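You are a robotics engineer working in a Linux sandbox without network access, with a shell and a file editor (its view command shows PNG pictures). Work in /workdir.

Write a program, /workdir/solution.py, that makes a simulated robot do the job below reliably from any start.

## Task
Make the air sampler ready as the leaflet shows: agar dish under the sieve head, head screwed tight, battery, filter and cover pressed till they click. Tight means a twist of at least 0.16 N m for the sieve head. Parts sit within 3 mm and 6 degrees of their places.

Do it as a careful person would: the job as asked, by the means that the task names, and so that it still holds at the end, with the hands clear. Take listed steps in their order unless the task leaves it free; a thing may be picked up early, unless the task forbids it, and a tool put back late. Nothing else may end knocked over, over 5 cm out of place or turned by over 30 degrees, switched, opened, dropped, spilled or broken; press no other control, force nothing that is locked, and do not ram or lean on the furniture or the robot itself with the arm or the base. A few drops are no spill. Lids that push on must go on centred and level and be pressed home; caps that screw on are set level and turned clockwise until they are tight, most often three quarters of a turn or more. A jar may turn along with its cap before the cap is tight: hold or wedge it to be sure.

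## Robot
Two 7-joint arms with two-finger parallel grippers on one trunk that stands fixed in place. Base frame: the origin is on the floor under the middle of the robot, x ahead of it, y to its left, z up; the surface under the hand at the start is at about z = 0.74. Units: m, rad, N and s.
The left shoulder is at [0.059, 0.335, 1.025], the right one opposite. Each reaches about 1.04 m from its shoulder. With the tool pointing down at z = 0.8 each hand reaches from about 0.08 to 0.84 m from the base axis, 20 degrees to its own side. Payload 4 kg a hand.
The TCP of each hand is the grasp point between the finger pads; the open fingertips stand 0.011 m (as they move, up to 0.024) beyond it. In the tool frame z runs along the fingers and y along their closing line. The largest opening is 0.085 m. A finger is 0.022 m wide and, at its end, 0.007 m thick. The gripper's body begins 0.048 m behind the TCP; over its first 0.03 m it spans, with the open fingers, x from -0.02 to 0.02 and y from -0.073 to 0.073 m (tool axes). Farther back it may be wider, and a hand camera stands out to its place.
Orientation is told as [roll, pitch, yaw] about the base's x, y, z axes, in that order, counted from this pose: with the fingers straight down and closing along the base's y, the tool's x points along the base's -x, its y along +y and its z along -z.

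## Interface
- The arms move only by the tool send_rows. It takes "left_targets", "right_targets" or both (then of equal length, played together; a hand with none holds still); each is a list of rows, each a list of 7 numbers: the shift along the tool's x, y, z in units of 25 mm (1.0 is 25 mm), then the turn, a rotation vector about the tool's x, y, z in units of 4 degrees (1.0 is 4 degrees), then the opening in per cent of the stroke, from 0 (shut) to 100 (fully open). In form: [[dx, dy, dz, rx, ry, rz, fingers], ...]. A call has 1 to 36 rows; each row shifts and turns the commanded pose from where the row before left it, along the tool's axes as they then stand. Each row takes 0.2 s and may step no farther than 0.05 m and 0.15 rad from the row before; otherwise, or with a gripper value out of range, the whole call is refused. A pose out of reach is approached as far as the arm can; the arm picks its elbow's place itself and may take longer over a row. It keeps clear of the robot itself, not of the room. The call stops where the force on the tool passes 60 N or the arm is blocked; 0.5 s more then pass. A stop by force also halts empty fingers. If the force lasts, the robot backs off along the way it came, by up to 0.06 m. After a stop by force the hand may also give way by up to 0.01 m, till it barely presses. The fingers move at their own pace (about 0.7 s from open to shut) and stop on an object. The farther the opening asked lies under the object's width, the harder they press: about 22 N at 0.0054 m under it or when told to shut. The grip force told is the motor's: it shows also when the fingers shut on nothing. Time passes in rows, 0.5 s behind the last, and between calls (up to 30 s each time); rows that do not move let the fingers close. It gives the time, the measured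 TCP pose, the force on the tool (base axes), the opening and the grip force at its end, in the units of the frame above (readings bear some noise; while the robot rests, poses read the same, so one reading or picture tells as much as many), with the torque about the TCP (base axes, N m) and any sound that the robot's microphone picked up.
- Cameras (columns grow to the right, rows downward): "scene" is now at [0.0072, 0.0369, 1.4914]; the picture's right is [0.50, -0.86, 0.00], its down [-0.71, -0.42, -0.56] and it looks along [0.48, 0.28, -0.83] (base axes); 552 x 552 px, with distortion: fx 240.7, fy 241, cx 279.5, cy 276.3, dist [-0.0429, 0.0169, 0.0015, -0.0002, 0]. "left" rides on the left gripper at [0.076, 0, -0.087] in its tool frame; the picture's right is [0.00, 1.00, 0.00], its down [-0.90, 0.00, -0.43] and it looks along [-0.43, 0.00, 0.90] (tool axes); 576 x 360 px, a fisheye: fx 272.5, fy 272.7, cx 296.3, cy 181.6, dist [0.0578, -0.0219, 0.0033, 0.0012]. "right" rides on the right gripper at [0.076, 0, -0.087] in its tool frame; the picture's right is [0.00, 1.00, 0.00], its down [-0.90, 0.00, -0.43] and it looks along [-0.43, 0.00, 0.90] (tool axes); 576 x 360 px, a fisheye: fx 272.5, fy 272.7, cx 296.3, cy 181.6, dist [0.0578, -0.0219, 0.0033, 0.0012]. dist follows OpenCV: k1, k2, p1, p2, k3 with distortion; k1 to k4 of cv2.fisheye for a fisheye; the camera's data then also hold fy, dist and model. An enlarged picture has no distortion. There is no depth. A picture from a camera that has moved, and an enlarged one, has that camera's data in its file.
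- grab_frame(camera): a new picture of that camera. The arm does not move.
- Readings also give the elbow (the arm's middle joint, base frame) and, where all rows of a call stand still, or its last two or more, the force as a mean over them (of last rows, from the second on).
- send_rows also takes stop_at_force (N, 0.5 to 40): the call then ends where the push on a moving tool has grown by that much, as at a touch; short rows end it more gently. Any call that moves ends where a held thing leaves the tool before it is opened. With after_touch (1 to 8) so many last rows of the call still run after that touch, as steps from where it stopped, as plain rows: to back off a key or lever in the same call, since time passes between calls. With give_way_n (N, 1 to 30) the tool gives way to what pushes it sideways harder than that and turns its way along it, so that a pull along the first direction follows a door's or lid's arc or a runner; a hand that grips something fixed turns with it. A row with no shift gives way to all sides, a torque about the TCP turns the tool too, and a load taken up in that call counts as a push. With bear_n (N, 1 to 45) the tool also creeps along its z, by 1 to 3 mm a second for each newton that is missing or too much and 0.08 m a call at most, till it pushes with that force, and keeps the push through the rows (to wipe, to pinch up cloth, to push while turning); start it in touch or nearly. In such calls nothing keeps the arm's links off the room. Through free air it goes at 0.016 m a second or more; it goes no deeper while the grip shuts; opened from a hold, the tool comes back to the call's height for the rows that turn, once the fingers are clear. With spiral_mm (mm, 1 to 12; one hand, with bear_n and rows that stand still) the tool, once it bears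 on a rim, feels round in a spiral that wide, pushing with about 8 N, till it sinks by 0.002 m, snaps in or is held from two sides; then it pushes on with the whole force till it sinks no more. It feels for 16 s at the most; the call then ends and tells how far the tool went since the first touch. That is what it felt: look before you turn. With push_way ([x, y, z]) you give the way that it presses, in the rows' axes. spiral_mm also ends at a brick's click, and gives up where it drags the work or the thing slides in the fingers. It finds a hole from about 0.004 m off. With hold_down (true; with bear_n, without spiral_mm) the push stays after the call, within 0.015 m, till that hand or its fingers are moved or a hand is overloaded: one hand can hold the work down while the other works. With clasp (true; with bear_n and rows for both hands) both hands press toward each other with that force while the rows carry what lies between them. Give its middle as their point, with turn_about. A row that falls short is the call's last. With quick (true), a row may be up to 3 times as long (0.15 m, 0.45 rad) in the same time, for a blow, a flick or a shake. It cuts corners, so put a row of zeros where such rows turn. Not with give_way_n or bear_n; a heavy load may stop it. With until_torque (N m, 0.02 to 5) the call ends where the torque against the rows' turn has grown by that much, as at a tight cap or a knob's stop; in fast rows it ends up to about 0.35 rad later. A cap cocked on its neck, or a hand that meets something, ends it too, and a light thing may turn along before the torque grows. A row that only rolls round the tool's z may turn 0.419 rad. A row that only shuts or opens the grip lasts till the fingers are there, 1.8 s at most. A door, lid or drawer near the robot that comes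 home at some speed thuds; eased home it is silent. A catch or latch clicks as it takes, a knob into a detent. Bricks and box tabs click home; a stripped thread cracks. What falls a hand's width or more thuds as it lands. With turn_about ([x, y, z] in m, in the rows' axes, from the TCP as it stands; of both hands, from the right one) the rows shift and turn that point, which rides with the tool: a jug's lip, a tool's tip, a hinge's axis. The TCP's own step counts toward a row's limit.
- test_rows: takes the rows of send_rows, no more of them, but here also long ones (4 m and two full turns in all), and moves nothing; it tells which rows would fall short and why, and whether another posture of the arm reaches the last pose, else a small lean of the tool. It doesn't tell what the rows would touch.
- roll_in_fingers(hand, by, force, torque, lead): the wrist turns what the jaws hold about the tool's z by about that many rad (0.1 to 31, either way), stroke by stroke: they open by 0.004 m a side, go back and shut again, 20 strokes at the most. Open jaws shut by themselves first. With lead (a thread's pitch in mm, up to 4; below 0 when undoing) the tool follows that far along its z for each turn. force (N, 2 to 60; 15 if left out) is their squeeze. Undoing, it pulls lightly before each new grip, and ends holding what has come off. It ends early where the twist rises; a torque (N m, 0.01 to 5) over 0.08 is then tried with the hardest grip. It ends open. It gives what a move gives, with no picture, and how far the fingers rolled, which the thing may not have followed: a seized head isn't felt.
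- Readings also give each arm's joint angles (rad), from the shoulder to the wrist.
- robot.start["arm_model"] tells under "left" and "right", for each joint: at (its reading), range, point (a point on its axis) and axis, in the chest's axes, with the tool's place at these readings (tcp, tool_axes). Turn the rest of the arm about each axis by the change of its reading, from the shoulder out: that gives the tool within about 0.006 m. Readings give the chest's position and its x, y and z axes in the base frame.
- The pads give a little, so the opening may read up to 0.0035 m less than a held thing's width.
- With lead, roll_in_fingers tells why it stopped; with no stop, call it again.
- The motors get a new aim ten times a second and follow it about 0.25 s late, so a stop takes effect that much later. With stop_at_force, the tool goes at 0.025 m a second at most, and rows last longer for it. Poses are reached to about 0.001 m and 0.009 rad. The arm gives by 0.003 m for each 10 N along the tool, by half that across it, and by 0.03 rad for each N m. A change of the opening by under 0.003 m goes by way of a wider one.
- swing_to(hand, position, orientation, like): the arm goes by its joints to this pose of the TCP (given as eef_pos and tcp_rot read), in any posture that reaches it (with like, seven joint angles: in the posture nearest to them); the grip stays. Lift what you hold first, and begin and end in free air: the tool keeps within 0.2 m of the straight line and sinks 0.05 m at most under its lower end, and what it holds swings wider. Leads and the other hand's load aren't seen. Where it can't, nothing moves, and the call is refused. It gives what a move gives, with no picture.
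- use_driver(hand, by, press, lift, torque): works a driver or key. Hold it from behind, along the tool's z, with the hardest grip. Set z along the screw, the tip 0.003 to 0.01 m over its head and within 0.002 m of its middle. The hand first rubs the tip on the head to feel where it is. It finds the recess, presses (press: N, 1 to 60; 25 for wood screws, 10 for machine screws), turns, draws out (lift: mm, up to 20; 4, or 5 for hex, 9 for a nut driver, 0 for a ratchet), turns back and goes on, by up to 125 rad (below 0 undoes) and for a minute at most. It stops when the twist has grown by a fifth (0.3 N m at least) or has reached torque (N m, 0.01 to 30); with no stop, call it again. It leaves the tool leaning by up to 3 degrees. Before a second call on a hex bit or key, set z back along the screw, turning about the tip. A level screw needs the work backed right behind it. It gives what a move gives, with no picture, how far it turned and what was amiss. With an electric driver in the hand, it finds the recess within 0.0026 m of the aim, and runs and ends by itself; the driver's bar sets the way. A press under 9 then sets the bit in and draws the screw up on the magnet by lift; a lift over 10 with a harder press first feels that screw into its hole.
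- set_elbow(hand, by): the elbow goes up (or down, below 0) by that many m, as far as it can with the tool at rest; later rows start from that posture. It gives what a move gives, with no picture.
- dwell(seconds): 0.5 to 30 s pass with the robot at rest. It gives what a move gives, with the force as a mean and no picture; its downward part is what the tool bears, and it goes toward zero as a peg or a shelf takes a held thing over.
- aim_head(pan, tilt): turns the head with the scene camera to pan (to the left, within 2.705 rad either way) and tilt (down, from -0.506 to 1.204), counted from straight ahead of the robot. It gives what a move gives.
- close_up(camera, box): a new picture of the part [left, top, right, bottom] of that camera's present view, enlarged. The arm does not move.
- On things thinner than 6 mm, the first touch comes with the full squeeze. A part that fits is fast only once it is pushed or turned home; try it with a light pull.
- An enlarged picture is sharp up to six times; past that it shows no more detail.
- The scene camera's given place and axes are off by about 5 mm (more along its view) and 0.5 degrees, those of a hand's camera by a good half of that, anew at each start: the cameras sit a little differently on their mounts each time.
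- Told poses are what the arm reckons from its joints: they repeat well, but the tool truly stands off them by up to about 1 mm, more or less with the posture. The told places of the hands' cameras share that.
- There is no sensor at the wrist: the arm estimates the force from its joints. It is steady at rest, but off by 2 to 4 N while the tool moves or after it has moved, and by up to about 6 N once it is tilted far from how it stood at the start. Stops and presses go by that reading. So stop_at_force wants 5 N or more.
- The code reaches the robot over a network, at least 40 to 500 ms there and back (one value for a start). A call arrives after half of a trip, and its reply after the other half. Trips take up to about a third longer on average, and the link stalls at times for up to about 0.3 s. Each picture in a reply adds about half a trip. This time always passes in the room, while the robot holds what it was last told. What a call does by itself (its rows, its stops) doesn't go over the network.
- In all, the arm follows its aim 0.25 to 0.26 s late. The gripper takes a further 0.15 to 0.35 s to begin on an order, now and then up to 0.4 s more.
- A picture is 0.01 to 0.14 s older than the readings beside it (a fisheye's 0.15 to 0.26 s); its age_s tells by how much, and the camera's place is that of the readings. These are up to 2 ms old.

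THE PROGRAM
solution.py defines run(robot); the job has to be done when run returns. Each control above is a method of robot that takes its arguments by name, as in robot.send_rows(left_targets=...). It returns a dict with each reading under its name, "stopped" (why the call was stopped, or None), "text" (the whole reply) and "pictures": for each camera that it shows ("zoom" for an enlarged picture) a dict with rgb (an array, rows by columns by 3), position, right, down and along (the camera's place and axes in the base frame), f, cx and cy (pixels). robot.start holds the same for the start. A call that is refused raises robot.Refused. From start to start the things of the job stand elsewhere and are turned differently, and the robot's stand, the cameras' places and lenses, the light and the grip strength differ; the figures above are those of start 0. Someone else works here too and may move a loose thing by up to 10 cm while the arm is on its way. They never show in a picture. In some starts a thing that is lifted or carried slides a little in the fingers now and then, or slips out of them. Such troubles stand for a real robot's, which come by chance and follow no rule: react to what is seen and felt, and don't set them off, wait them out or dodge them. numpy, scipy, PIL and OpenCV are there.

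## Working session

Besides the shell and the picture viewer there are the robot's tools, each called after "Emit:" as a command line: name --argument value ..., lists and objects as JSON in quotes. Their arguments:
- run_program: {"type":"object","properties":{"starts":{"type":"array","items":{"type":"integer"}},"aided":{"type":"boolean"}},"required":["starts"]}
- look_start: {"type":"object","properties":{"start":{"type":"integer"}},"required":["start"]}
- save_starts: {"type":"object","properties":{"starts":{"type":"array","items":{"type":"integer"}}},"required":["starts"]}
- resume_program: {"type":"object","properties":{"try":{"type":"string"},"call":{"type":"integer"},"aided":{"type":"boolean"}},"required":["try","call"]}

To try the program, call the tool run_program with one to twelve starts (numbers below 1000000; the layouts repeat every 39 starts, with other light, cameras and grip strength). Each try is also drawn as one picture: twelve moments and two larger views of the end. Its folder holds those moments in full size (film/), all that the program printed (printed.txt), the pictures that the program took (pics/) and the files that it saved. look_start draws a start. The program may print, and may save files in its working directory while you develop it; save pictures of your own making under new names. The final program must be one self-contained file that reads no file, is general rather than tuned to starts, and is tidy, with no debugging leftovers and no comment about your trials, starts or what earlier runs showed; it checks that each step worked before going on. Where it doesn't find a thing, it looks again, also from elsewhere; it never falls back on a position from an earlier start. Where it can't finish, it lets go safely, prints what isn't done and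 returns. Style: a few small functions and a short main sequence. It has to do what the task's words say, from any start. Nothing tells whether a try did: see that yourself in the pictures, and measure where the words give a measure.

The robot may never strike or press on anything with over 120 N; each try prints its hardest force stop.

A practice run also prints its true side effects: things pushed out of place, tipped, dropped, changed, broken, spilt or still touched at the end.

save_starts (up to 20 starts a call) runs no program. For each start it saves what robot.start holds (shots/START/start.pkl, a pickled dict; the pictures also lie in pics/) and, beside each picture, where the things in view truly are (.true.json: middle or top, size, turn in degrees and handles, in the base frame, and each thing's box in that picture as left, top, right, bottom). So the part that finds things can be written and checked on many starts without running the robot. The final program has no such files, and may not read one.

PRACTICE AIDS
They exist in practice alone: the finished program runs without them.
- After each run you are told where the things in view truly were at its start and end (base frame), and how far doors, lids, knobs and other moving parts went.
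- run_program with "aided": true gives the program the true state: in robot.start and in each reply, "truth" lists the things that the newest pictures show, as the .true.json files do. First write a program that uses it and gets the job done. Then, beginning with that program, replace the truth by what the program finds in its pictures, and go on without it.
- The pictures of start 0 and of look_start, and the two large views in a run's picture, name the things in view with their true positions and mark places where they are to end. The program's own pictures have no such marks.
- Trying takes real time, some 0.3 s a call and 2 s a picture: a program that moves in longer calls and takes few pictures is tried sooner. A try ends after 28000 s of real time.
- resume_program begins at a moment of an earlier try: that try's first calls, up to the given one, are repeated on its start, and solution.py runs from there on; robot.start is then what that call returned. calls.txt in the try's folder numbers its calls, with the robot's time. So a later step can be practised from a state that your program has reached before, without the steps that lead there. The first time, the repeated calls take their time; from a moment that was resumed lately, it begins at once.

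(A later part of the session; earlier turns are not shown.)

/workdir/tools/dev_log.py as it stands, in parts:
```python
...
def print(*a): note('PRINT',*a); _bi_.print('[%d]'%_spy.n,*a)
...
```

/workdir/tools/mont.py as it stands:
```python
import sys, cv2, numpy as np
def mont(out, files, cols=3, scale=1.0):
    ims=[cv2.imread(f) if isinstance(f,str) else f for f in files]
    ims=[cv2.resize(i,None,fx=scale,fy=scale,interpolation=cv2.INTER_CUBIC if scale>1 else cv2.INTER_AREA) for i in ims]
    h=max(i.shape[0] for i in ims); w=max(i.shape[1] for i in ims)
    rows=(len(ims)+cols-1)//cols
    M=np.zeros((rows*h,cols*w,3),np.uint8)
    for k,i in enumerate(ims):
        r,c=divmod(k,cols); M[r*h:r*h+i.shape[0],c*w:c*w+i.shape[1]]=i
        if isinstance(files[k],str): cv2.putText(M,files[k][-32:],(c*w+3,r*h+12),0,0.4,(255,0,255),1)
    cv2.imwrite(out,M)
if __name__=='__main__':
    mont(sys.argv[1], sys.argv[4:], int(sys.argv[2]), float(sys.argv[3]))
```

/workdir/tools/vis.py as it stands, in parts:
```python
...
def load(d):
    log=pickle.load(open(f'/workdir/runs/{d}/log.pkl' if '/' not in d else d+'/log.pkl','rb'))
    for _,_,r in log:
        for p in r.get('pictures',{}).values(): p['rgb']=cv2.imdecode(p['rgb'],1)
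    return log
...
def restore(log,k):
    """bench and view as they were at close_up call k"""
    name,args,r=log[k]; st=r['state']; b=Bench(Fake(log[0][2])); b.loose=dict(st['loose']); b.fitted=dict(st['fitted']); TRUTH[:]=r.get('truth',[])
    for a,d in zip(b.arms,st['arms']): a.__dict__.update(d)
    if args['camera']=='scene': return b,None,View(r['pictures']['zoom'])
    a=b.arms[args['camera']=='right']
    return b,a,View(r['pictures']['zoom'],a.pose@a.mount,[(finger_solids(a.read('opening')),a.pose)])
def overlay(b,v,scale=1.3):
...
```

```bash
cd /workdir && cat src/e_steps.py; cat tools/dev_log.py tools/vis.py tools/build.sh tmp/lim.py tmp/res.py tools/ed.py
```

```text
# -------------------------------------------------------------------------------------- steps

LEAD = 0.003 / (2 * np.pi)      # how far the sieve head sinks for each radian
TIGHT_SEAT = 0.052
TIGHT_TWIST = 0.2
FIRM_TWIST = 0.32     # ends a stroke at the end of the thread
HARD_TWIST = 0.55     # ends a stroke anywhere


def get_ready(bench):
    bench.loose["table"] = find_table(bench)
    for arm in bench.arms:
        draw_back(bench, arm)
        arm.calibrate()
    if not notice(bench, overview(bench), "leaflet"):
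        survey(bench, "leaflet")
    rough = dict(bench.loose)
    survey(bench, "sampler")
    head_camera_error = (bench.loose["sampler"] - rough.get("sampler", np.inf))[:3, 3]
    if np.linalg.norm(head_camera_error) < 0.035:
        for name in rough:
            if name == "leaflet" or bench.loose[name] is rough[name]:
                bench.loose[name] = shifted(rough[name], head_camera_error)


def hover(bench, wanted, plan):
    """Brings a hand above the pose that a plan gives, planning anew until the view from there agrees."""
    if wanted and wanted not in bench.loose:
        survey(bench, wanted)
    arm, pose, *_ = plan()
    for _ in range(5):
        arm.jaws = arm.jaws if arm.load else STROKE
        travel(bench, arm, above(pose))
        if not notice(bench, arm.look(WIDE), wanted) and wanted:
            survey(bench, wanted)
        arm, pose, *details = plan()
        if gap(arm.pose, above(pose)) < 0.02 and turn_between(arm.pose, pose) < 0.3:
            return arm, pose, *details
    raise Trouble("things do not stay where they were seen")


def pick_up(bench, name):
    """Lifts a part, if possible in a hold in which the same hand can put it in."""
    def plan():
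        options = []
        for arm, (penalty, width, tools) in product(bench.arms, [*holds(name), *slanting_holds(name)]):
            putting, _ = easiest(bench, arm, bench.seat(name) @ tools, width + 0.008, name)
            regripping = 12 if lets_stand(tools[0], width) else 35
            for cramped, opening in ((0, width + 0.016), (2, width + 0.007)):
                taking, pose = easiest(bench, arm, bench.loose[name] @ tools, opening, name)
                options.append((penalty + cramped + taking + min(putting, regripping), arm, pose, width, opening))
        return cheapest(options, f"take the {name}")

    arm, pose, width, opening = hover(bench, name, plan)
    arm.jaws = opening
    arm.move(shifted(pose, 0.05 * UP))
    pose = confirm(bench, arm.look(NEAR), name) @ pose
    arm.approach(pose)
    note("at", arm.pose, (arm.pose - pose)[:3, 3] * 1e3)
    arm.close_on(width, 0.008)
    arm.load, arm.grip = name, inv(arm.pose) @ bench.loose.pop(name)
    arm.grip[1, 3] = -arm.grip[1, 2] * height_of(name) / 2
    arm.move(above(arm.pose))
    return arm


def measure_load(arm, view):
    """Finds how the held part lies in the fingers now: as it did, unless slid or swung fits better."""
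    def borne_out(result):
        return result[1] * len(match_outline(view, solids, result[0], SPANS[-1])[0])

    tool, solids = arm.pose, SHAPES[arm.load]
    slides = frame(grid([-0.004, 0, 0.004], [0], np.arange(0, 0.013, 0.003)))
    swings = combined(slides[1::2], frame(pitch=np.array([-0.2, 0.2])))
    pose, support = refit(view, solids, tool @ arm.grip, SLID, tool)
    for changes, slack, good_enough in ((slides, SLID, 0.85), (slides, SWUNG, 0.78), (swings, SWUNG, 0.6)):
        if support < good_enough:
            other = max((fit(view, solids, guess, slack, tool) for guess in tool @ changes @ arm.grip), key=borne_out)
            if other[1] > support + 0.05 and borne_out(other) > 1.1 * borne_out((pose, support)):
                pose, support = other
    note("  load", support, pose, miss(arm.load, pose), "slid", inv(tool) @ pose @ inv(arm.grip))
    if support < 0.4:
        raise Trouble(f"the {arm.load} is not seen in the fingers")
    arm.grip = inv(tool) @ pose


def let_go(arm):
    arm.set_jaws(arm.read("opening") + 0.008)
    arm.load = None
    arm.move(above(arm.pose))


def set_down(bench, arm):
    """Puts the held part on a free spot near both arms: upright if it can, else ready to be stood up."""
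    def plan():
        spots = carry(bench.loose["table"], grid(np.arange(-0.3, 0.31, 0.04), np.arange(-0.11, 0.1, 0.03)))
        crowding = ramp(distance(bench.things(name), spots + 0.01 * UP), 0.07, 0.04)
        ranks = (10 * crowding + 3 * np.linalg.norm(spots[:, :2] - [0.45, 0], axis=1))[crowding < 1].repeat(24)
        places = combined(frame(spots[crowding < 1]), spins(24))
        next_hold = places @ frame(0.03 * UP, pitch=np.pi / 4) @ TOOL_DOWN
        standing_up = np.min([descent_cost(bench, hand, next_hold, 0.06, name) for hand in bench.arms], 0)
        options = []
        for tilt in (0, 45, 60, 141) if name == "cover" else (0, 90, 180):
            turns = frame(pitch=np.radians(tilt)) @ rolls(name)
            rest = grounded(name, turns[(turns @ inv(arm.grip))[:, 2, 2].argmin()])
            poses = places @ rest @ inv(arm.grip)
            costs = (ranks + tilt + bool(tilt) * standing_up.clip(0, 20) + detour(arm, poses)
                     + descent_cost(bench, arm, poses, arm.read("opening") + 0.008, name))
            options.append((costs.min(), arm, poses[costs.argmin()]))
        return cheapest(options, f"set the {name} down")

    name = arm.load
    _, pose = hover(bench, None, plan)
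    arm.move(shifted(pose, 0.025 * UP))
    arm.feel(shifted(pose, -MM * UP), 6, 0.002)
    note("set down", (arm.pose - pose)[:3, 3] * 1e3, arm.read("force"))
    bench.loose[name] = arm.pose @ arm.grip
    let_go(arm)


def placing(bench, arm):
    """The cost and the tool pose of the easiest way to have the held part in its seat."""
    poses = bench.seat(arm.load) @ symmetries(arm.load) @ inv(arm.grip)
    return easiest(bench, arm, poses, arm.read("opening") + 0.008, arm.load)


def fetch(bench, name):
    """Gets a part into a hand that can put it in; a fallen or far one is set down and taken anew."""
    for _ in range(4):
        arm = pick_up(bench, name)
        if np.isfinite(placing(bench, arm)[0]):
            return arm
        set_down(bench, arm)
    raise Trouble(f"no hand can hold the {name} so that it goes in")


def insert(bench, arm):
    name, part = arm.load, PARTS[arm.load]

    def plan():
        awkward, pose = placing(bench, arm)
        return cheapest([(awkward, arm, pose)], f"put the {name} in")

    def height():
        return (inv(bench.loose["sampler"]) @ arm.pose @ arm.grip)[2, 3]

    hover(bench, "sampler", plan)
    measure_load(arm, arm.look(NEAR))
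    poised, entered = (part.mouth - part.seat + 0.006) * UP, (part.mouth + part.seat) / 2
    goal = plan()[1]
    arm.move(above(goal))
    arm.heard = ""
    arm.approach(shifted(goal, poised))
    view = arm.look(NEAR)
    measure_load(arm, view)
    confirm(bench, view, "sampler")
    goal = plan()[1]
    note("correction", (goal - arm.pose)[:3, 3] * 1e3)
    way_in = np.vstack([line(arm.pose, shifted(goal, poised - 0.003 * UP), 0.002),
                        line(shifted(goal, poised - 0.003 * UP), shifted(goal, -0.002 * UP), 0.002)])
    arm.follow(way_in, stop_at_force=7)
    note("down", height(), (goal - arm.pose)[:3, 3] * 1e3, arm.read("force"))
    if height() > entered:
        arm.follow([arm.pose] * 3, bear_n=8, spiral_mm=3, push_way=(-arm.pose[2, :3]).tolist())
        note("spiral", height(), (goal - arm.pose)[:3, 3] * 1e3, arm.read("force"))
    if height() > entered:
        raise Trouble(f"the {name} did not enter its seat")
    if name in CLICKING and "snap" not in arm.heard:
        arm.feel(shifted(arm.pose, (part.seat - height() - 0.012) * UP), 22, 0.002)
        note("pressed", height(), arm.read("force"))
    if name in CLICKING and "snap" in arm.heard:
        bench.secured.add(name)
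    bench.fitted[name] = frame((part.x, 0, part.seat))
    let_go(arm)
    inspect(bench, arm, name)


def inspect(bench, arm, name):
    """Checks by a hand camera that a part sits where it belongs; if not, it counts as loose again."""
    def looks():
        if arm:
            yield arm.look(NEAR)
        yield look_down_at(bench, bench.seat(name)[:3, 3])
        survey(bench, "sampler")
        yield look_down_at(bench, bench.seat(name)[:3, 3])

    room = 0.006 if name in CLICKING and name not in bench.secured else 0.003
    for view in looks():
        seen = locate(bench, view, "sampler")
        pose, support = refit(view.behind(bench.things(name)), SHAPES[name], bench.pose_of(name), IN_SEAT)
        note("  inspect", name, seen, support, inv(bench.pose_of(name)) @ pose, miss(name, pose))
        if seen and support > 0.45 and gap(pose, bench.pose_of(name)) < room and pose[2, 2] > np.cos(np.radians(5)):
            return
    del bench.fitted[name]
    bench.secured.discard(name)
    if support > 0.45:
        bench.loose[name] = pose
    raise Trouble(f"the {name} does not sit in its place")


def press_home(bench, name):
    """Presses on a part with shut fingers if it has not clicked yet."""
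    def plan():
        options = []
        for arm, lean in product(bench.arms, LEANS[:7]):
            tool = frame(height_of(name) * UP, pitch=lean) @ TOOL_DOWN @ frame((0.01 * np.sign(lean), 0, -fingertip(0)))
            awkward, pose = easiest(bench, arm, bench.seat(name) @ spins(24) @ tool, 0, name)
            options.append((awkward + 2 * abs(lean), arm, pose))
        return cheapest(options, f"press the {name}")

    arm, pose = hover(bench, "sampler", plan)
    arm.set_jaws(0)
    arm.heard = ""
    arm.feel(shifted(pose, -0.012 * UP), 32)
    note("top press", (arm.pose - pose)[:3, 3] * 1e3, arm.read("force"))
    arm.move(above(pose))
    if "snap" in arm.heard:
        bench.secured.add(name)
    arm.set_jaws(STROKE)
    inspect(bench, arm, name)
    if name not in bench.secured:
        raise Trouble(f"the {name} did not click")


def twist_head(bench, arm, hold, angle, gently):
    """One stroke from a hold in the head's frame: grip, turn clockwise, let go and turn back.

    Gives whether the head resisted on the way, and the twist that it held at the end.
    """
    def turned(angle, sink, step):
        share = np.linspace(0, 1, int(abs(angle) / step) + 2)
        return bench.pose_of("head") @ frame(-sink * share[:, None] * UP, -angle * share) @ hold

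    width, free_height = PARTS["head"].widths[0], bench.fitted["head"][2, 3] - TIGHT_SEAT
    way = turned(angle, min(angle * LEAD, free_height), 0.07 if gently else 0.14)
    arm.close_on(width, 0.0065)
    unloaded = arm.read("moment")[2]
    if gently:
        for start, end in zip(way, way[1:]):
            arm.run_through([end], start)
            note("   step", arm.read("moment")[2] - unloaded)
            run_down = angles_of(way[0] @ inv(end))[0] * LEAD > free_height
            resisted = arm.read("moment")[2] - unloaded > (FIRM_TWIST if run_down else HARD_TWIST)
            if resisted:
                break
    else:
        resisted = bool(arm.follow(way[1:], way[0], until_torque=0.45))
        end = arm.pose if resisted else way[-1]
    loaded = arm.read("moment")[2]
    arm.set_jaws(width + 0.008)
    twist, angle = loaded - arm.read("moment")[2], angles_of(way[0] @ inv(end))[0]
    note("stroke", free_height / LEAD, angle, "twist", twist, arm.pose)
    bench.fitted["head"][2, 3] -= min(angle * LEAD, free_height)
    arm.run_through(turned(angle, 0, 0.14)[-2::-1], end)
    return resisted, twist


def screw_tight(bench):
    """Runs the sieve head down its thread, then turns it by short strokes till it holds the twist."""
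    def plan():
        options, lowest = [], bench.loose["sampler"] @ frame((PARTS["head"].x, 0, TIGHT_SEAT))
        for arm, (penalty, width, tools) in product(bench.arms, holds("head")):
            costs = descent_cost(bench, arm, lowest @ tools, width + 0.008, "head")
            for steps in (12, 8, 4):
                worst = np.max([np.roll(costs, k) for k in range(steps + 1)], 0) + detour(arm, lowest @ tools)
                hold = tools[worst.argmin()]
                options.append((penalty + worst.min() + 8 / steps, arm, bench.pose_of("head") @ hold,
                                hold, 2 * np.pi * steps / len(tools)))
        return cheapest(options, "turn the head")

    arm, start, hold, stroke = hover(bench, "sampler", plan)
    arm.jaws = PARTS["head"].widths[0] + 0.008
    arm.move(shifted(start, 0.025 * UP))
    confirm(bench, arm.look(NEAR), "sampler")
    arm.approach(bench.pose_of("head") @ hold)
    for _ in range(int(24 / stroke)):
        free_turn = (bench.fitted["head"][2, 3] - TIGHT_SEAT) / LEAD - 0.3
        resisted = free_turn > 0.01 and twist_head(bench, arm, hold, min(free_turn, stroke), gently=False)[0]
        if (resisted or free_turn < stroke) and all(
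                twist_head(bench, arm, hold, 0.69, gently=True)[1] > TIGHT_TWIST for _ in range(2)):
            break
    else:
        raise Trouble("the head does not come tight")
    bench.fitted["head"][2, 3] = TIGHT_SEAT
    arm.move(above(arm.pose))
    inspect(bench, arm, "head")
    bench.secured |= {"dish", "head"}


def back_off(bench):
    """Lifts the hands clear and puts down what they still hold."""
    for arm in bench.arms:
        arm.take_in(bench.robot.dwell(seconds=0.5))
        if arm.read("opening") < arm.jaws + 0.002:
            arm.load = None
        if arm.pose[2, 3] < TRAVEL_Z - 0.005:
            if not arm.load:
                arm.set_jaws(arm.read("opening") + 0.006)
            arm.move(above(arm.pose))
    for arm in bench.arms:
        if abs(arm.read("joint angles")[2]) > 1.4:
            park(bench, arm)
        if arm.load:
            set_down(bench, arm)


def assemble(bench):
    """Fits and secures the parts in their order, going on from what is done already."""
    if "dish" in bench.fitted and "head" not in bench.fitted:
        inspect(bench, None, "dish")
    for name in PARTS:
        if name not in bench.fitted:
            insert(bench, fetch(bench, name))
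        if name in CLICKING and name not in bench.secured:
            press_home(bench, name)
        if name == "head" and name not in bench.secured:
            screw_tight(bench)


def withdraw(bench):
    back_off(bench)
    for arm in bench.arms:
        park(bench, arm)


def persevere(step, bench, attempts):
    """Does a step, backing off and taking it up again after a trouble. Gives whether it got done."""
    for attempt in range(attempts):
        try:
            if attempt:
                back_off(bench)
            step(bench)
            return True
        except (Trouble, bench.robot.Refused) as trouble:
            print("Trouble:", trouble)
    return False


def run(robot):
    bench = Bench(robot)
    if persevere(get_ready, bench, 4):
        persevere(assemble, bench, 20)
    if not persevere(withdraw, bench, 3):
        print("The hands could not be taken clear.")
    undone = [name for name in PARTS if name not in bench.secured]
    print("Not fitted and secured: " + ", ".join(undone) if undone else "The air sampler is ready.")


import pickle as _pk, time as _time
np.set_printoptions(precision=2,suppress=True,linewidth=200)
_NAMES={'air sampler':'sampler','agar dish':'dish','battery pack':'battery','exhaust filter':'filter','sieve head':'head','dust cover':'cover','leaflet':'leaflet'}
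_spy=None
_LIMIT=globals().get('_LIMIT',260)
def _fmt(a):
    if isinstance(a,np.ndarray) and a.shape==(4,4):
        b=a@TOOL_DOWN if a[2,2]<-.5 else a
        return '<'+' '.join('%.1f'%x for x in a[:3,3]*1e3)+' | '+' '.join('%.1f'%x for x in np.degrees(angles_of(b)))+'>'
    if isinstance(a,(float,np.floating)): return '%.4g'%a
    return str(a)
import builtins as _bi_
def note(*a): _bi_.print('[%d %.0f]'%((_spy.n,_spy.last['time']) if _spy else (0,0)),*map(_fmt,a),file=open('notes.txt','a'))
def print(*a): note('PRINT',*a); _bi_.print('[%d]'%_spy.n,*a)
def miss(name,pose):
    if pose is None or name=='leaflet': return ''
    for t in _spy.log[-1][2].get('truth',[]):
        if _NAMES.get(t['name'])==name:
            h={'sampler':.0325}.get(name,max(s.high for s in SHAPES[name])/2)
            return 'MISS '+str(((pose[:3,3]+h*pose[:3,2]-t['centre'])*1e3).round(1))+' tilt %s'%t['tilt']
    return ''
class _Spy:
    def __init__(s,robot): s._r=robot; s.start=robot.start; s.Refused=robot.Refused; s.log=[('start',{},s._slim(robot.start))]; s.n=0; s.truth={}; s.last=robot.start
    def _slim(s,r): return {k:v for k,v in r.items() if k!='text'}
    def __getattr__(s,name):
        f=getattr(s._r,name)
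        def call(**k):
            s.n+=1
            if s.n>_LIMIT: raise SystemError('dev call limit')
            try: r=f(**k)
            except Exception as e:
                s.log.append((name,k,{'refused':str(e)})); raise
            s.log.append((name,k,s._slim(r)))
            if 'time' in r: s.last=r
            if r.get('stopped') or r.get('heard'): note('   ..',name,{a:b for a,b in k.items() if 'targets' not in a},str(r.get('stopped'))[:110],r.get('heard'),r.get('left_force'),r.get('right_force'))
            return r
        return call
    def save(s):
        for _,_,r in s.log:
            r['pictures']={c:dict(p,rgb=cv2.imencode('.png',p['rgb'])[1]) for c,p in r.get('pictures',{}).items()}
        _pk.dump(s.log,open('log.pkl','wb'))
_bench=None
_binit=Bench.__init__
def _bi(self,robot):
    global _bench
    _bench=self; _binit(self,robot)
Bench.__init__=_bi
_vinit=View.__init__
def _vi(self,picture,*a,**k):
    _vinit(self,picture,*a,**k)
    if _spy and _bench and _spy.log[-1][0]=='close_up':
        _spy.log[-1][2]['state']=dict(loose=dict(_bench.loose),fitted={k:v.copy() for k,v in _bench.fitted.items()},clicked=set(_bench.secured),arms=[dict(mount=x.mount,load=x.load,grip=x.grip,home=x.home,jaws=x.jaws,reply={k:v for k,v in x.reply.items() if k.startswith(x.side)}) for x in _bench.arms])
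View.__init__=_vi
_run=run
def run(robot):
    global _spy
    if 'left' not in robot.start.get('pictures',{}):
        robot.start['pictures']={c:robot.grab_frame(camera=c)['pictures'][c] for c in ('left','right')}
    _spy=_Spy(robot); t0=_time.process_time()
    try: _run(_spy)
    except SystemError as e: print(e)
    finally: note('cpu',_time.process_time()-t0); _spy.save()
import glob, pickle, sys, json
for f in sorted(glob.glob('/workdir/src/[a-z]_*.py')): exec(compile(open(f).read(),f,'exec'))
from mont import mont
np.set_printoptions(precision=2,suppress=True,linewidth=170)
inv=np.linalg.inv
def toolpose(r,side='left'):
    ro,pi,ya=r[side+'_tcp_rot']; return frame(r[side+'_eef_pos'],ya,pi,ro)@TOOL_DOWN
def six(T): return np.r_[T[:3,3]*1e3,np.degrees(Rotation.from_matrix(T[:3,:3]).as_rotvec())]
def draw(view,bodies,scale=2,crop=True,size=None):
    im=cv2.resize(view.picture['rgb'][...,::-1],None,fx=scale,fy=scale,interpolation=cv2.INTER_CUBIC); allp=[]
    for solids,pose in bodies:
        pts,n,found,merit=match_outline(view,solids,pose,2.5); px=view.project(carry(pose,pts)); allp.append(px)
        e=((px-found)*n).sum(1)
        for p,m,k in zip(px,merit,e):
            cv2.circle(im,tuple(np.round(((p+.5)*scale-.5)*8).astype(int)),8,(0,255,0) if m>.1 and abs(k)<.6 else (0,200,255) if m>.1 else (0,0,255),-1,cv2.LINE_AA,3)
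    allp=np.vstack(allp) if allp else []
    if crop and len(allp):
        lo=((allp.min(0)-12)*scale).clip(0).astype(int); hi=((allp.max(0)+12)*scale).astype(int); im=im[lo[1]:hi[1],lo[0]:hi[0]]
    if size: k=size/max(im.shape); im=cv2.resize(im,None,fx=k,fy=k,interpolation=cv2.INTER_AREA if k<1 else cv2.INTER_CUBIC)
    return im
def load(d):
    log=pickle.load(open(f'/workdir/runs/{d}/log.pkl' if '/' not in d else d+'/log.pkl','rb'))
    for _,_,r in log:
        for p in r.get('pictures',{}).values(): p['rgb']=cv2.imdecode(p['rgb'],1)
    return log
NAMES={'air sampler':'sampler','agar dish':'dish','battery pack':'battery','exhaust filter':'filter','sieve head':'head','dust cover':'cover','leaflet':'leaflet'}
def truth_poses(tr): return {NAMES[t['name']]:frame([*t['centre'][:2],t['foot_top_z'][0]],np.radians(t['yaw'])) for t in tr if t['name'] in NAMES}
def start_truth(s): return truth_poses([t for c in('scene','left','right') for t in json.load(open(f'/workdir/shots/{s}/pics/000_{c}.true.json'))['things']])

def _fmt(a):
    if isinstance(a,np.ndarray) and a.shape==(4,4):
        b=a@TOOL_DOWN if a[2,2]<-.5 else a
        return '<'+' '.join('%.1f'%x for x in a[:3,3]*1e3)+' | '+' '.join('%.1f'%x for x in np.degrees(angles_of(b)))+'>'
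    if isinstance(a,(float,np.floating)): return '%.3g'%a
    return str(a)
def note(*a): print(*map(_fmt,a))
class Fake:
    def __init__(s,start): s.start=start

TRUTH=[]
def miss(name,pose):
    if pose is None or name=='leaflet': return ''
    for t in TRUTH:
        if NAMES.get(t['name'])==name:
            h={'sampler':.0325}.get(name,max(s.high for s in SHAPES[name])/2)
            return 'MISS '+str(((pose[:3,3]+h*pose[:3,2]-t['centre'])*1e3).round(1))+' tilt %s'%t['tilt']
    return ''
def restore(log,k):
    """bench and view as they were at close_up call k"""
    name,args,r=log[k]; st=r['state']; b=Bench(Fake(log[0][2])); b.loose=dict(st['loose']); b.fitted=dict(st['fitted']); TRUTH[:]=r.get('truth',[])
    for a,d in zip(b.arms,st['arms']): a.__dict__.update(d)
    if args['camera']=='scene': return b,None,View(r['pictures']['zoom'])
    a=b.arms[args['camera']=='right']
    return b,a,View(r['pictures']['zoom'],a.pose@a.mount,[(finger_solids(a.read('opening')),a.pose)])
def overlay(b,v,scale=1.3):
    im=cv2.resize(v.picture['rgb'][...,::-1],None,fx=scale,fy=scale,interpolation=cv2.INTER_CUBIC)
    P={n:b.pose_of(n) for n in [*b.loose,*b.fitted] if n!='table'}; P.update({a.load:a.pose@a.grip for a in b.arms if a.load})
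    for n,pose in P.items():
        pts,nn,found,merit=match_outline(v.behind(b.things(n)),SHAPES[n],pose,2.5); px=v.project(carry(pose,pts)); e=((px-found)*nn).sum(1)
        for p,m,k in zip(px,merit,e):
            cv2.circle(im,tuple(np.round(((p+.5)*scale-.5)*8).astype(int)),7,(0,255,0) if m>.1 and abs(k)<1.2 else (0,200,255) if m>.1 else (0,0,255),-1,cv2.LINE_AA,3)
    return im
cd /workdir; cat src/[a-z]_*.py $1 tools/dev_log.py > solution.py; python3 -m pyflakes solution.py 2>/dev/null; python3 -c "import ast;ast.parse(open('/workdir/solution.py').read())"
_LIMIT=420

_LIMIT=420
_gr=get_ready
_survey=survey
def get_ready(bench):
    truth=bench.robot.grab_frame(camera='scene').get('truth',[])+bench.robot.start.get('truth',[])
    _gr(bench)
    for t in truth:
        n=_NAMES.get(t['name'])
        if n in PARTS and t['centre'][2]>.8:
            bench.fitted[n]=frame((PARTS[n].x,0,TIGHT_SEAT if n=='head' else PARTS[n].seat)); bench.secured.add(n); bench.loose.pop(n,None)
def ed(f,*pairs):
    p='/workdir/src/'+{'a':'a_shapes','b':'b_vision','c':'c_arm','d':'d_bench','e':'e_steps'}[f]+'.py'; s=open(p).read()
    for a,b in zip(pairs[::2],pairs[1::2]):
        if isinstance(a,tuple):
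            i=s.index(a[0]); j=s.index(a[1],i) if a[1] else len(s); s=s[:i]+b+s[j:]
        else:
            assert s.count(a)==1,(a,s.count(a)); s=s.replace(a,b)
    open(p,'w').write(s)
```

```bash
cd /workdir && awk -F'[][ ]' '$2>=72 && $2<=100' runs/025_start54/notes.txt | cut -c1-190
```

```text
[72 153]   local sampler 0.8857 <513.4 -147.0 740.0 | 152.0 0.2 -0.0> MISS [ 0.3 -1.   0.5] tilt 0
[72 153]   local head 0.8087 <573.0 -6.7 740.1 | -0.5 0.0 0.0> MISS [ 1.  -0.7  0.2] tilt 0
[72 153]   local cover 0.5517 <343.0 -182.4 740.0 | 0.0 -0.0 -0.0> MISS [1.  0.6 0.5] tilt 0
[72 153] plan put the dish in 1.228 right <464.5 -121.2 830.3 | -178.4 0.6 -0.1>
[73 153]   load 0.9348 <464.5 -120.3 874.3 | 2.2 -0.1 -0.1> MISS [ 0.4 -0.3 -0.2] tilt 0 slid <0.2 0.0 -0.2 | -0.0 -0.0 -0.0>
[73 153] plan put the dish in 1.274 right <464.3 -121.2 830.1 | -178.4 0.6 -0.2>
[76 158]   load 0.9261 <464.5 -121.6 810.6 | 2.2 0.0 -0.1> MISS [-0.5 -0.6  0.2] tilt 0 slid <-0.1 -0.0 0.2 | -0.0 -0.0 -0.0>
[76 158]   local sampler 0.7636 <512.5 -146.6 740.1 | 152.0 -0.0 0.0> MISS [-0.5 -0.6  0.6] tilt 0
[76 158] plan put the dish in 1.249 right <463.8 -120.8 830.5 | -178.5 0.4 -0.3>
[76 158] correction [ -0.53   0.92 -10.55]
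[77 162]    .. send_rows {'stop_at_force': 7} stopped in row 8 (right hand): the force on the tool changed by as much as was asked; the commanded pose now l None [0.2, 0.1, 0.8] [0.1, -0.2, 
[77 162] down 0.06265 [-0.73 -0.58 -2.65] [ 0.1 -0.2 -1.5]
[78 172]    .. send_rows {'bear_n': 8, 'spiral_mm': 3, 'push_way': [-0.006999942833473393, 0.0029999220004123988, 0.999971000213666]} stopped in row 3 (right hand): it sank and bears again, 
[78 172] spiral 0.05896 [0.47 0.92 1.05] [0.4 0.4 0.9]
[81 175]   local sampler 0.7377 <512.4 -146.8 740.2 | 152.1 -0.1 0.1> MISS [-0.5 -0.8  0.7] tilt 0
[81 175]   inspect dish True 0.677 <0.0 0.4 0.0 | 0.0 0.1 -0.2> MISS [-0.2 -0.3  0.8] tilt 0
[81 175] plan take the head 0.08489 right <573.0 -6.7 775.4 | 179.5 -0.0 -0.0> 0.054 0.07
[81 175] travel right 0 0.8 [ 0.61  0.56  0.91 -0.57 -0.   -0.  ]
[83 180]   local leaflet 1 <732.6 -120.1 740.1 | -134.6 -0.0 75.0> 
[83 180]   local sampler 0.8386 <514.0 -146.1 740.2 | 151.7 -0.1 0.1> MISS [ 1.1 -0.1  0.7] tilt 0
[83 180]   local head 0.811 <573.4 -6.6 740.1 | -0.6 0.0 0.0> MISS [ 1.4 -0.6  0.2] tilt 0
[83 180]   local cover 0.44 <343.2 -183.1 740.0 | 0.0 -0.0 -0.0> MISS [ 1.2 -0.1  0.5] tilt 0
[83 180] plan take the head 0.07156 right <573.4 -6.6 775.5 | 179.4 -0.0 -0.0> 0.054 0.07
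[85 182]   local head 0.3831 <572.2 -5.5 740.1 | 5.8 0.0 0.0> MISS [0.2 0.5 0.2] tilt 0
[85 182]   sighting fallen head 0.9573 0.6302 <573.3 -5.5 772.2 | 3.5 0.0 0.0> MISS [1.3 0.5 0.1] tilt 0
[85 182] PRINT Trouble: the head is no longer where it was
[89 189] plan look at the table 0.009273 right <540.7 -119.9 980.0 | 180.0 0.0 0.0>
[89 189] travel right 0 0.8 [ 0.52  0.41  0.98 -0.41  0.    0.  ]
[91 190]   local sampler 0.876 <512.2 -146.9 740.2 | 152.1 -0.0 0.1> MISS [-0.7 -0.8  0.7] tilt 0
[91 190]   inspect dish True 0.4 <-0.7 0.0 -0.4 | 0.0 -0.1 0.1> MISS [ 0.3 -0.3  0.4] tilt 0
[92 190]   local leaflet 1 <731.2 -121.5 740.1 | -134.6 -0.0 75.0> 
[92 190]   local sampler 0.8802 <513.0 -146.6 740.3 | 152.0 0.1 0.1> MISS [-0.  -0.6  0.8] tilt 0
[92 190]   local head 0.4901 <571.9 -8.2 772.2 | 3.7 -0.0 0.0> MISS [-0.1 -2.2  0.1] tilt 0
[92 190]   sighting head 0.9683 0.8037 <572.3 -6.7 740.1 | -0.2 0.0 0.0> MISS [ 0.3 -0.7  0.2] tilt 0
[92 190]   local cover 0.9592 <342.8 -183.1 740.0 | -0.0 -0.0 0.0> MISS [ 0.8 -0.1  0.5] tilt 0
[92 190] plan look at the table 0.008119 right <539.4 -120.8 980.0 | 180.0 0.0 0.0>
[92 190] travel right 0 0 [ 0.52  0.41  0.98 -0.41  0.    0.  ]
[94 193]   local sampler 0.8782 <513.5 -146.5 740.4 | 152.0 0.1 0.0> MISS [ 0.4 -0.4  0.9] tilt 0
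[94 193]   inspect dish True 0.4 <-0.5 0.0 -0.2 | 0.0 -0.1 0.1> MISS [1.2 0.2 0.6] tilt 0
[94 193] PRINT Trouble: the dish does not sit in its place
[97 196]   local leaflet 1 <731.6 -121.6 740.1 | -134.6 -0.0 75.0> 
[97 196]   local sampler 0.9319 <513.5 -146.4 740.5 | 152.1 0.1 0.0> MISS [ 0.5 -0.4  1. ] tilt 0
[97 196]   local head 0.8037 <572.9 -6.6 740.1 | -0.5 0.0 0.0> MISS [ 0.9 -0.6  0.2] tilt 0
[97 196]   local cover 0.9796 <343.2 -183.0 740.0 | -0.1 -0.0 0.0> MISS [ 1.1 -0.   0.5] tilt 0
[97 196] travel right 1 7.2 [ 0.26 -1.5   1.    1.5   0.    0.  ]
```

```bash
cd /workdir && awk -F'[][ ]' '$2>=44 && $2<=68' runs/025_start84/notes.txt | cut -c1-190; grep -E "table" runs/025_start84/notes.txt | head -2
```

```text
[45 136] travel left 0 2.2 [ 0.65 -0.25  0.91  0.08  0.26 -0.  ]
[47 140]   local leaflet 0.9355 <716.7 -136.9 740.2 | -135.1 0.0 75.0> 
[47 140]   local sampler 1 <641.8 -110.9 740.8 | -131.1 0.6 0.0> MISS [0.6 1.9 1.3] tilt 0
[47 140]   local filter 0.7391 <696.1 165.2 740.0 | 0.3 -0.0 0.0> MISS [0.1 0.2 0.5] tilt 0
[47 140]   sighting filter 0.7807 0.7283 <696.1 165.2 740.1 | -0.0 0.0 -0.0> MISS [0.1 0.2 0.6] tilt 0
[47 140]   sighting filter 0.8772 0.687 <693.4 166.0 789.1 | -0.1 0.0 0.0> MISS [-2.6  1.   0.6] tilt 0
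[47 140]   local dish 1 <546.4 -49.0 740.0 | -0.2 -0.0 -0.0> MISS [0.4 0.  0.6] tilt 0
[47 140] plan take the filter 0.7038 left <693.3 165.7 787.7 | 170.3 15.0 -0.0> 0.032 0.048
[49 143] PRINT Trouble: the filter is no longer where it was
[53 150] plan take the filter 0.7056 left <693.3 165.7 787.7 | 170.3 15.0 -0.0> 0.032 0.048
[53 150] travel left 0 0 [ 0.65 -0.25  0.91  0.08  0.26 -0.  ]
[55 152]   local leaflet 0.931 <716.8 -136.8 740.2 | -135.1 0.0 75.0> 
[55 152]   local sampler 1 <641.7 -110.5 740.8 | -131.2 0.6 0.0> MISS [0.5 2.3 1.3] tilt 0
[55 152]   sighting filter 0.7421 0.798 <630.9 125.3 740.1 | 0.1 0.0 -0.0> MISS [-0.1  0.3  0.6] tilt 0
[55 152]   sighting filter 0.7775 0.6129 <625.8 124.0 789.1 | -0.1 0.0 -0.0> MISS [-5.2 -1.   0.6] tilt 0
[55 152]   local dish 0.9333 <546.6 -48.3 740.0 | -0.2 -0.0 -0.0> MISS [0.6 0.7 0.6] tilt 0
[55 152] plan take the filter 0.7014 left <628.1 125.8 787.9 | 170.1 15.0 0.0> 0.032 0.048
[55 152] travel left 0 0.4 [ 0.6  -0.34  0.91  0.17  0.26  0.  ]
[57 156]   local leaflet 0.9444 <716.7 -136.6 740.2 | -135.4 0.0 75.0> 
[57 156]   local sampler 1 <640.7 -111.7 740.9 | -131.2 0.6 0.0> MISS [-0.5  1.1  1.4] tilt 0
[57 156]   local filter 0.8132 <630.4 125.3 740.1 | 0.1 0.0 0.0> MISS [-0.5  0.3  0.6] tilt 0
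[57 156]   local dish 1 <545.9 -48.6 740.0 | -0.3 -0.0 -0.0> MISS [-0.1  0.4  0.6] tilt 0
[57 156] plan take the filter 0.7035 left <627.6 125.8 787.9 | 170.1 15.0 0.0> 0.032 0.048
[59 159]   local filter 0.8664 <631.0 125.2 740.1 | -2.0 0.0 0.0> MISS [0.  0.2 0.6] tilt 0
[60 162] at <627.7 125.9 787.3 | 167.7 14.8 -0.3> [-0.51  0.12 -0.51]
[61 165] gripped 0.0311 26.2
[62 167]    .. send_rows {} stopped in row 5 (left hand): the held thing left the tool; the commanded pose is now the measured one None [0.3, -1.4, 1.5] [-1.4, -1.3, -0.4]
[62 167] PRINT Trouble: stopped in row 5 (left hand): the held thing left the tool; the commanded pose is now the measured one
[63 169]    .. dwell {'seconds': 0.5} None thud, thud, thud [0.4, -1.6, 1.5] [-1.0, -1.3, -0.2]
[65 170]   local leaflet 1 <717.1 -137.0 740.2 | -135.1 0.0 75.0> 
[65 170]   local sampler 1 <640.7 -111.7 740.9 | -131.3 0.6 -0.0> MISS [-0.5  1.   1.4] tilt 0
[65 170]   local dish 1 <546.1 -48.6 740.0 | -0.3 -0.0 -0.0> MISS [0.1 0.4 0.6] tilt 0
[65 170] travel left 0 6.6 [ 0.26  1.5   1.   -1.5   0.    0.  ]
[68 179] plan look at the table 0.2039 right <616.3 -112.2 980.0 | 90.0 0.0 0.0>
[68 179] travel right 0 2.8 [ 0.27  0.37  1.   -1.94  0.    0.  ]
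[1 0] table 0.707 0.7282 <662.2 -69.9 740.0 | -135.0 0.0 0.0>
[15 29] plan look at the table 0.2079 right <598.6 -58.4 980.0 | -45.0 0.0 0.0>
```

```bash
cd /workdir/tools && cat t_screw.py; python3 t_screw.py 025_88 | cut -c1-200; grep -E "stroke|gripped|PRINT" ../runs/025_start88/notes.txt | cut -c1-120
```

```text
import sys,pickle,numpy as np,re
for d in sys.argv[1:]:
    log=pickle.load(open(f'runs/{d.replace("_","_start")}/log.pkl','rb'))
    notes=open(f'runs/{d.replace("_","_start")}/notes.txt').read().splitlines()
    ks=[int(re.match(r'\[(\d+)',l)[1]) for l in notes if ' stroke ' in l]
    steps={int(re.match(r'\[(\d+)',l)[1]):l.split()[-1] for l in notes if '  step ' in l}
    tw={int(re.match(r'\[(\d+)',l)[1]):l.split()[6] for l in notes if ' stroke ' in l}
    side=[l for l in notes if 'turn the head' in l][-1].split()[7]
    def T(k,n='sieve head'): return next((t for t in log[k][2].get('truth',[]) if t['name']==n),None)
    y0=T(ks[0]-3)['yaw']; s0=T(ks[0]-3,'air sampler')['yaw']
    print(d,side,[l for l in notes if 'turn the head' in l][-1].split('<')[1][:40],'grip',log[ks[0]-1][2][side+'_grip_force'])
    out=[]
    for k in range(ks[0],ks[-1]+2):
        t=T(k); y=(y0-t['yaw']+180)%360-180
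        f=np.array(log[k][2][side+'_force'])
        if k in steps: out.append('%d:%s'%(y,steps[k]))
        if k in tw: out.append('[%d z%.1f tw%s s%d F%s]'%(y,t['centre'][2]*1e3-800,tw[k],T(k,'air sampler')['yaw']-s0,(np.array(log[k-1][2][side+'_force'])-f).round().astype(int)))
    print('  ',*out)
[25 59] gripped 0.0441 14.8
[43 93] gripped 0.0312 14.1
[61 126] gripped 0.0376 16.7
[78 161] gripped 0.0547 20.6
[95 199] gripped 0.0547 15.9
[97 205] stroke 18.85 2.094 twist -0.04 <728.4 266.7 836.0 | 145.6 -0.4 -0.2>
[99 211] gripped 0.0547 16.7
[101 216] stroke 16.76 2.094 twist 0.02 <728.6 266.7 835.0 | 145.4 -0.2 -0.1>
[103 221] gripped 0.0543 14.8
[105 227] stroke 14.66 2.094 twist 0.02 <728.3 267.4 833.3 | 145.8 -0.1 0.0>
[107 232] gripped 0.0547 16.5
[109 238] stroke 12.57 2.094 twist 0.12 <728.6 267.1 831.9 | 145.6 -0.4 -0.2>
[111 243] gripped 0.0547 16.2
[113 248] stroke 10.47 2.094 twist -0.14 <728.6 267.1 830.3 | 145.8 -0.3 -0.2>
[115 254] gripped 0.0543 14.4
[117 259] stroke 8.378 2.094 twist 0.01 <728.4 267.2 829.0 | 145.5 -0.2 -0.1>
[119 265] gripped 0.0547 16.2
[121 270] stroke 6.283 2.094 twist -0.09 <728.0 266.7 827.1 | 145.4 -0.3 0.0>
[123 275] gripped 0.0547 16.6
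[125 281] stroke 4.189 2.094 twist 0.2 <728.3 266.9 825.8 | 145.4 -0.1 -0.1>
[127 287] gripped 0.0543 12.9
[129 291] stroke 2.094 1.794 twist -0.05 <728.0 266.5 824.7 | 162.8 -0.4 -0.2>
[131 296] gripped 0.0547 16.8
[142 308] stroke 0.3 0.69 twist 0.1 <728.7 266.8 824.1 | -134.0 0.1 0.0>
[144 312] gripped 0.0547 16.0
[148 316] stroke 0 0.207 twist 0.17 <728.5 267.0 824.8 | -106.0 0.1 0.0>
[150 319] gripped 0.0547 16.0
[161 332] stroke 0 0.69 twist 0.17 <728.0 267.3 824.4 | -134.0 -0.1 -0.2>
[162 333] PRINT Trouble: the head does not come tight
[172 351] gripped 0.0547 17.0
[175 355] stroke 0 0.138 twist 0.33 <728.3 267.3 827.7 | -102.0 -0.2 0.3>
[177 357] gripped 0.0547 16.3
[181 362] stroke 0 0.207 twist 0.32 <728.8 267.2 828.3 | -106.0 0.2 0.3>
[188 376] PRINT Trouble: the cover is no longer where it was
[198 395] gripped 0.0179 14.4
[212 426] PRINT The air sampler is ready.Traceback (most recent call last):
  File "/workdir/tools/t_screw.py", line 3, in <module>
    log=pickle.load(open(f'runs/{d.replace("_","_start")}/log.pkl','rb'))
                    ~~~~^^^^^^^^^^^^^^^^^^^^^^^^^^^^^^^^^^^^^^^^^^^^^^^^
FileNotFoundError: [Errno 2] No such file or directory: 'runs/025_start88/log.pkl'
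```

```bash
cd /workdir && python3 tools/t_screw.py 025_88 025_45 025_48 025_49 025_53 025_55 025_57 025_58 025_79 025_87 | cut -c1-900; awk -F'[][ ]' '$2>=128 && $2<=190' runs/025_start88/notes.txt | cut -c1-170
```

```text
025_88 left 728.2 266.5 828.1 | -94.3 0.1 0.0>  grip 16.7
[129 291] stroke 2.094 1.794 twist -0.05 <728.0 266.5 824.7 | 162.8 -0.4 -0.2>
[131 296] gripped 0.0547 16.8
[132 297]    step -0.02
[133 298]    step -0.05
[134 299]    step -0.16
[135 300]    step -0.13
[136 301]    step -0.07
[137 302]    step 0.01
[138 303]    step -0.01
[139 305]    step -0.15
[140 306]    step -0.04
[141 307]    step -0.02
[142 308] stroke 0.3 0.69 twist 0.1 <728.7 266.8 824.1 | -134.0 0.1 0.0>
[144 312] gripped 0.0547 16.0
[145 313]    step 0.26
[146 314]    step 0.29
[147 315]    step 0.35
[148 316] stroke 0 0.207 twist 0.17 <728.5 267.0 824.8 | -106.0 0.1 0.0>
[150 319] gripped 0.0547 16.0
[151 320]    step 0.03
[152 321]    step 0
[153 322]    step 0.02
[154 323]    step -0.1
[155 324]    step -0.07
[156 325]    step -0.13
[157 327]    step -0.02
[158 328]    step 0.16
[159 329]    step 0.02
[160 330]    step -0.02
[161 332] stroke 0 0.69 twist 0.17 <728.0 267.3 824.4 | -134.0 -0.1 -0.2>
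[162 333] PRINT Trouble: the head does not come tight
[166 339] plan turn the head 1.298 left <728.1 266.8 828.1 | -94.3 0.1 0.0> <0.0 0.0 35.3 | -120.0 0.0 0.0> 2.094
[166 339] travel left 0 0 [ 0.67 -0.09  0.91  1.59  0.    0.  ]
[168 341]   local leaflet 0.9796 <586.3 -90.7 740.2 | -137.1 -0.0 75.0> 
[168 341]   local sampler 0.8841 <678.6 242.8 740.7 | 25.7 -0.1 0.1> MISS [-0.4 -1.2  1.2] tilt 0
[168 341]   local cover 0.02439 <343.1 -134.4 740.1 | -0.0 -0.0 0.0> MISS [1.1 0.6 0.6] tilt 0
[168 341] plan turn the head 1.3 left <728.2 266.5 828.1 | -94.3 0.1 0.0> <0.0 0.0 35.3 | -120.0 0.0 0.0> 2.094
[170 344]   local sampler 0.6924 <679.1 243.1 740.8 | 25.7 -0.1 0.1> MISS [ 0.  -1.   1.3] tilt 0
[172 351] gripped 0.0547 17.0
[173 352]    step 0.11
[174 353]    step 0.35
[175 355] stroke 0 0.138 twist 0.33 <728.3 267.3 827.7 | -102.0 -0.2 0.3>
[177 357] gripped 0.0547 16.3
[178 358]    step -0.09
[179 360]    step 0.31
[180 361]    step 0.35
[181 362] stroke 0 0.207 twist 0.32 <728.8 267.2 828.3 | -106.0 0.2 0.3>
[184 365]   local sampler 0.8127 <678.9 243.2 740.7 | 25.7 -0.2 0.1> MISS [-0.1 -0.8  1.2] tilt 0
[184 365]   inspect head True 0.7744 <-0.0 -0.0 -0.0 | 0.0 0.0 -0.1> MISS [ 0.3 -0.1  1. ] tilt 0
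[184 365] plan take the cover 1.161 left <344.3 -132.3 779.0 | -120.0 -8.0 0.0> 0.018 0.034
[184 365] travel left 41 4.956 [ 0.54 -1.02  0.91  2.07 -0.14  0.  ]
[186 373]   local cover 0.954 <341.6 -135.4 740.2 | -0.1 -0.0 0.0> MISS [-0.4 -0.4  0.7] tilt 0
[186 373] plan take the cover 1.137 left <342.7 -133.3 779.1 | -120.1 -8.0 0.0> 0.018 0.034
[188 376]   local cover 0.005181 <341.5 -135.6 740.2 | -0.1 -0.0 0.0> MISS [-28.5  41.4   0.7] tilt 0
[188 376]   sighting cover 0.913 0.9742 <370.4 -177.8 740.2 | -0.0 -0.0 -0.0> MISS [ 0.4 -0.8  0.7] tilt 0
[188 376] PRINT Trouble: the cover is no longer where it wasTraceback (most recent call last):
  File "/workdir/tools/t_screw.py", line 15, in <module>
    f=np.array(log[k][2][side+'_force'])
               ~~~~~~~~~^^^^^^^^^^^^^^^
KeyError: 'left_force'
```

```bash
cd /workdir/tools && cat > /tmp/v.py <<'E'
from vis import *
log=load('025_start54'); ims=[]
for k in (85,91,94):
    b,a,v=restore(log,k); ims.append(overlay(b,v,1.0))
    print(v.rgb.shape)
log=load('025_start88')
for k in (188,):
    b,a,v=restore(log,k); ims.append(overlay(b,v,1.0))
cv2.imwrite('/workdir/tmp/o.png',np.vstack([np.hstack(ims[:2]),np.hstack(ims[2:])]))
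E
PYTHONPATH=. python3 /tmp/v.py
```

```text
Traceback (most recent call last):
  File "/tmp/v.py", line 1, in <module>
    from vis import *
  File "/workdir/tools/vis.py", line 2, in <module>
    for f in sorted(glob.glob('/workdir/src/[a-z]_*.py')): exec(compile(open(f).read(),f,'exec'))
                                                           ~~~~^^^^^^^^^^^^^^^^^^^^^^^^^^^^^^^^^^
  File "/workdir/src/a_shapes.py", line 11, in <module>
    import cv2
ModuleNotFoundError: No module named 'cv2'
```

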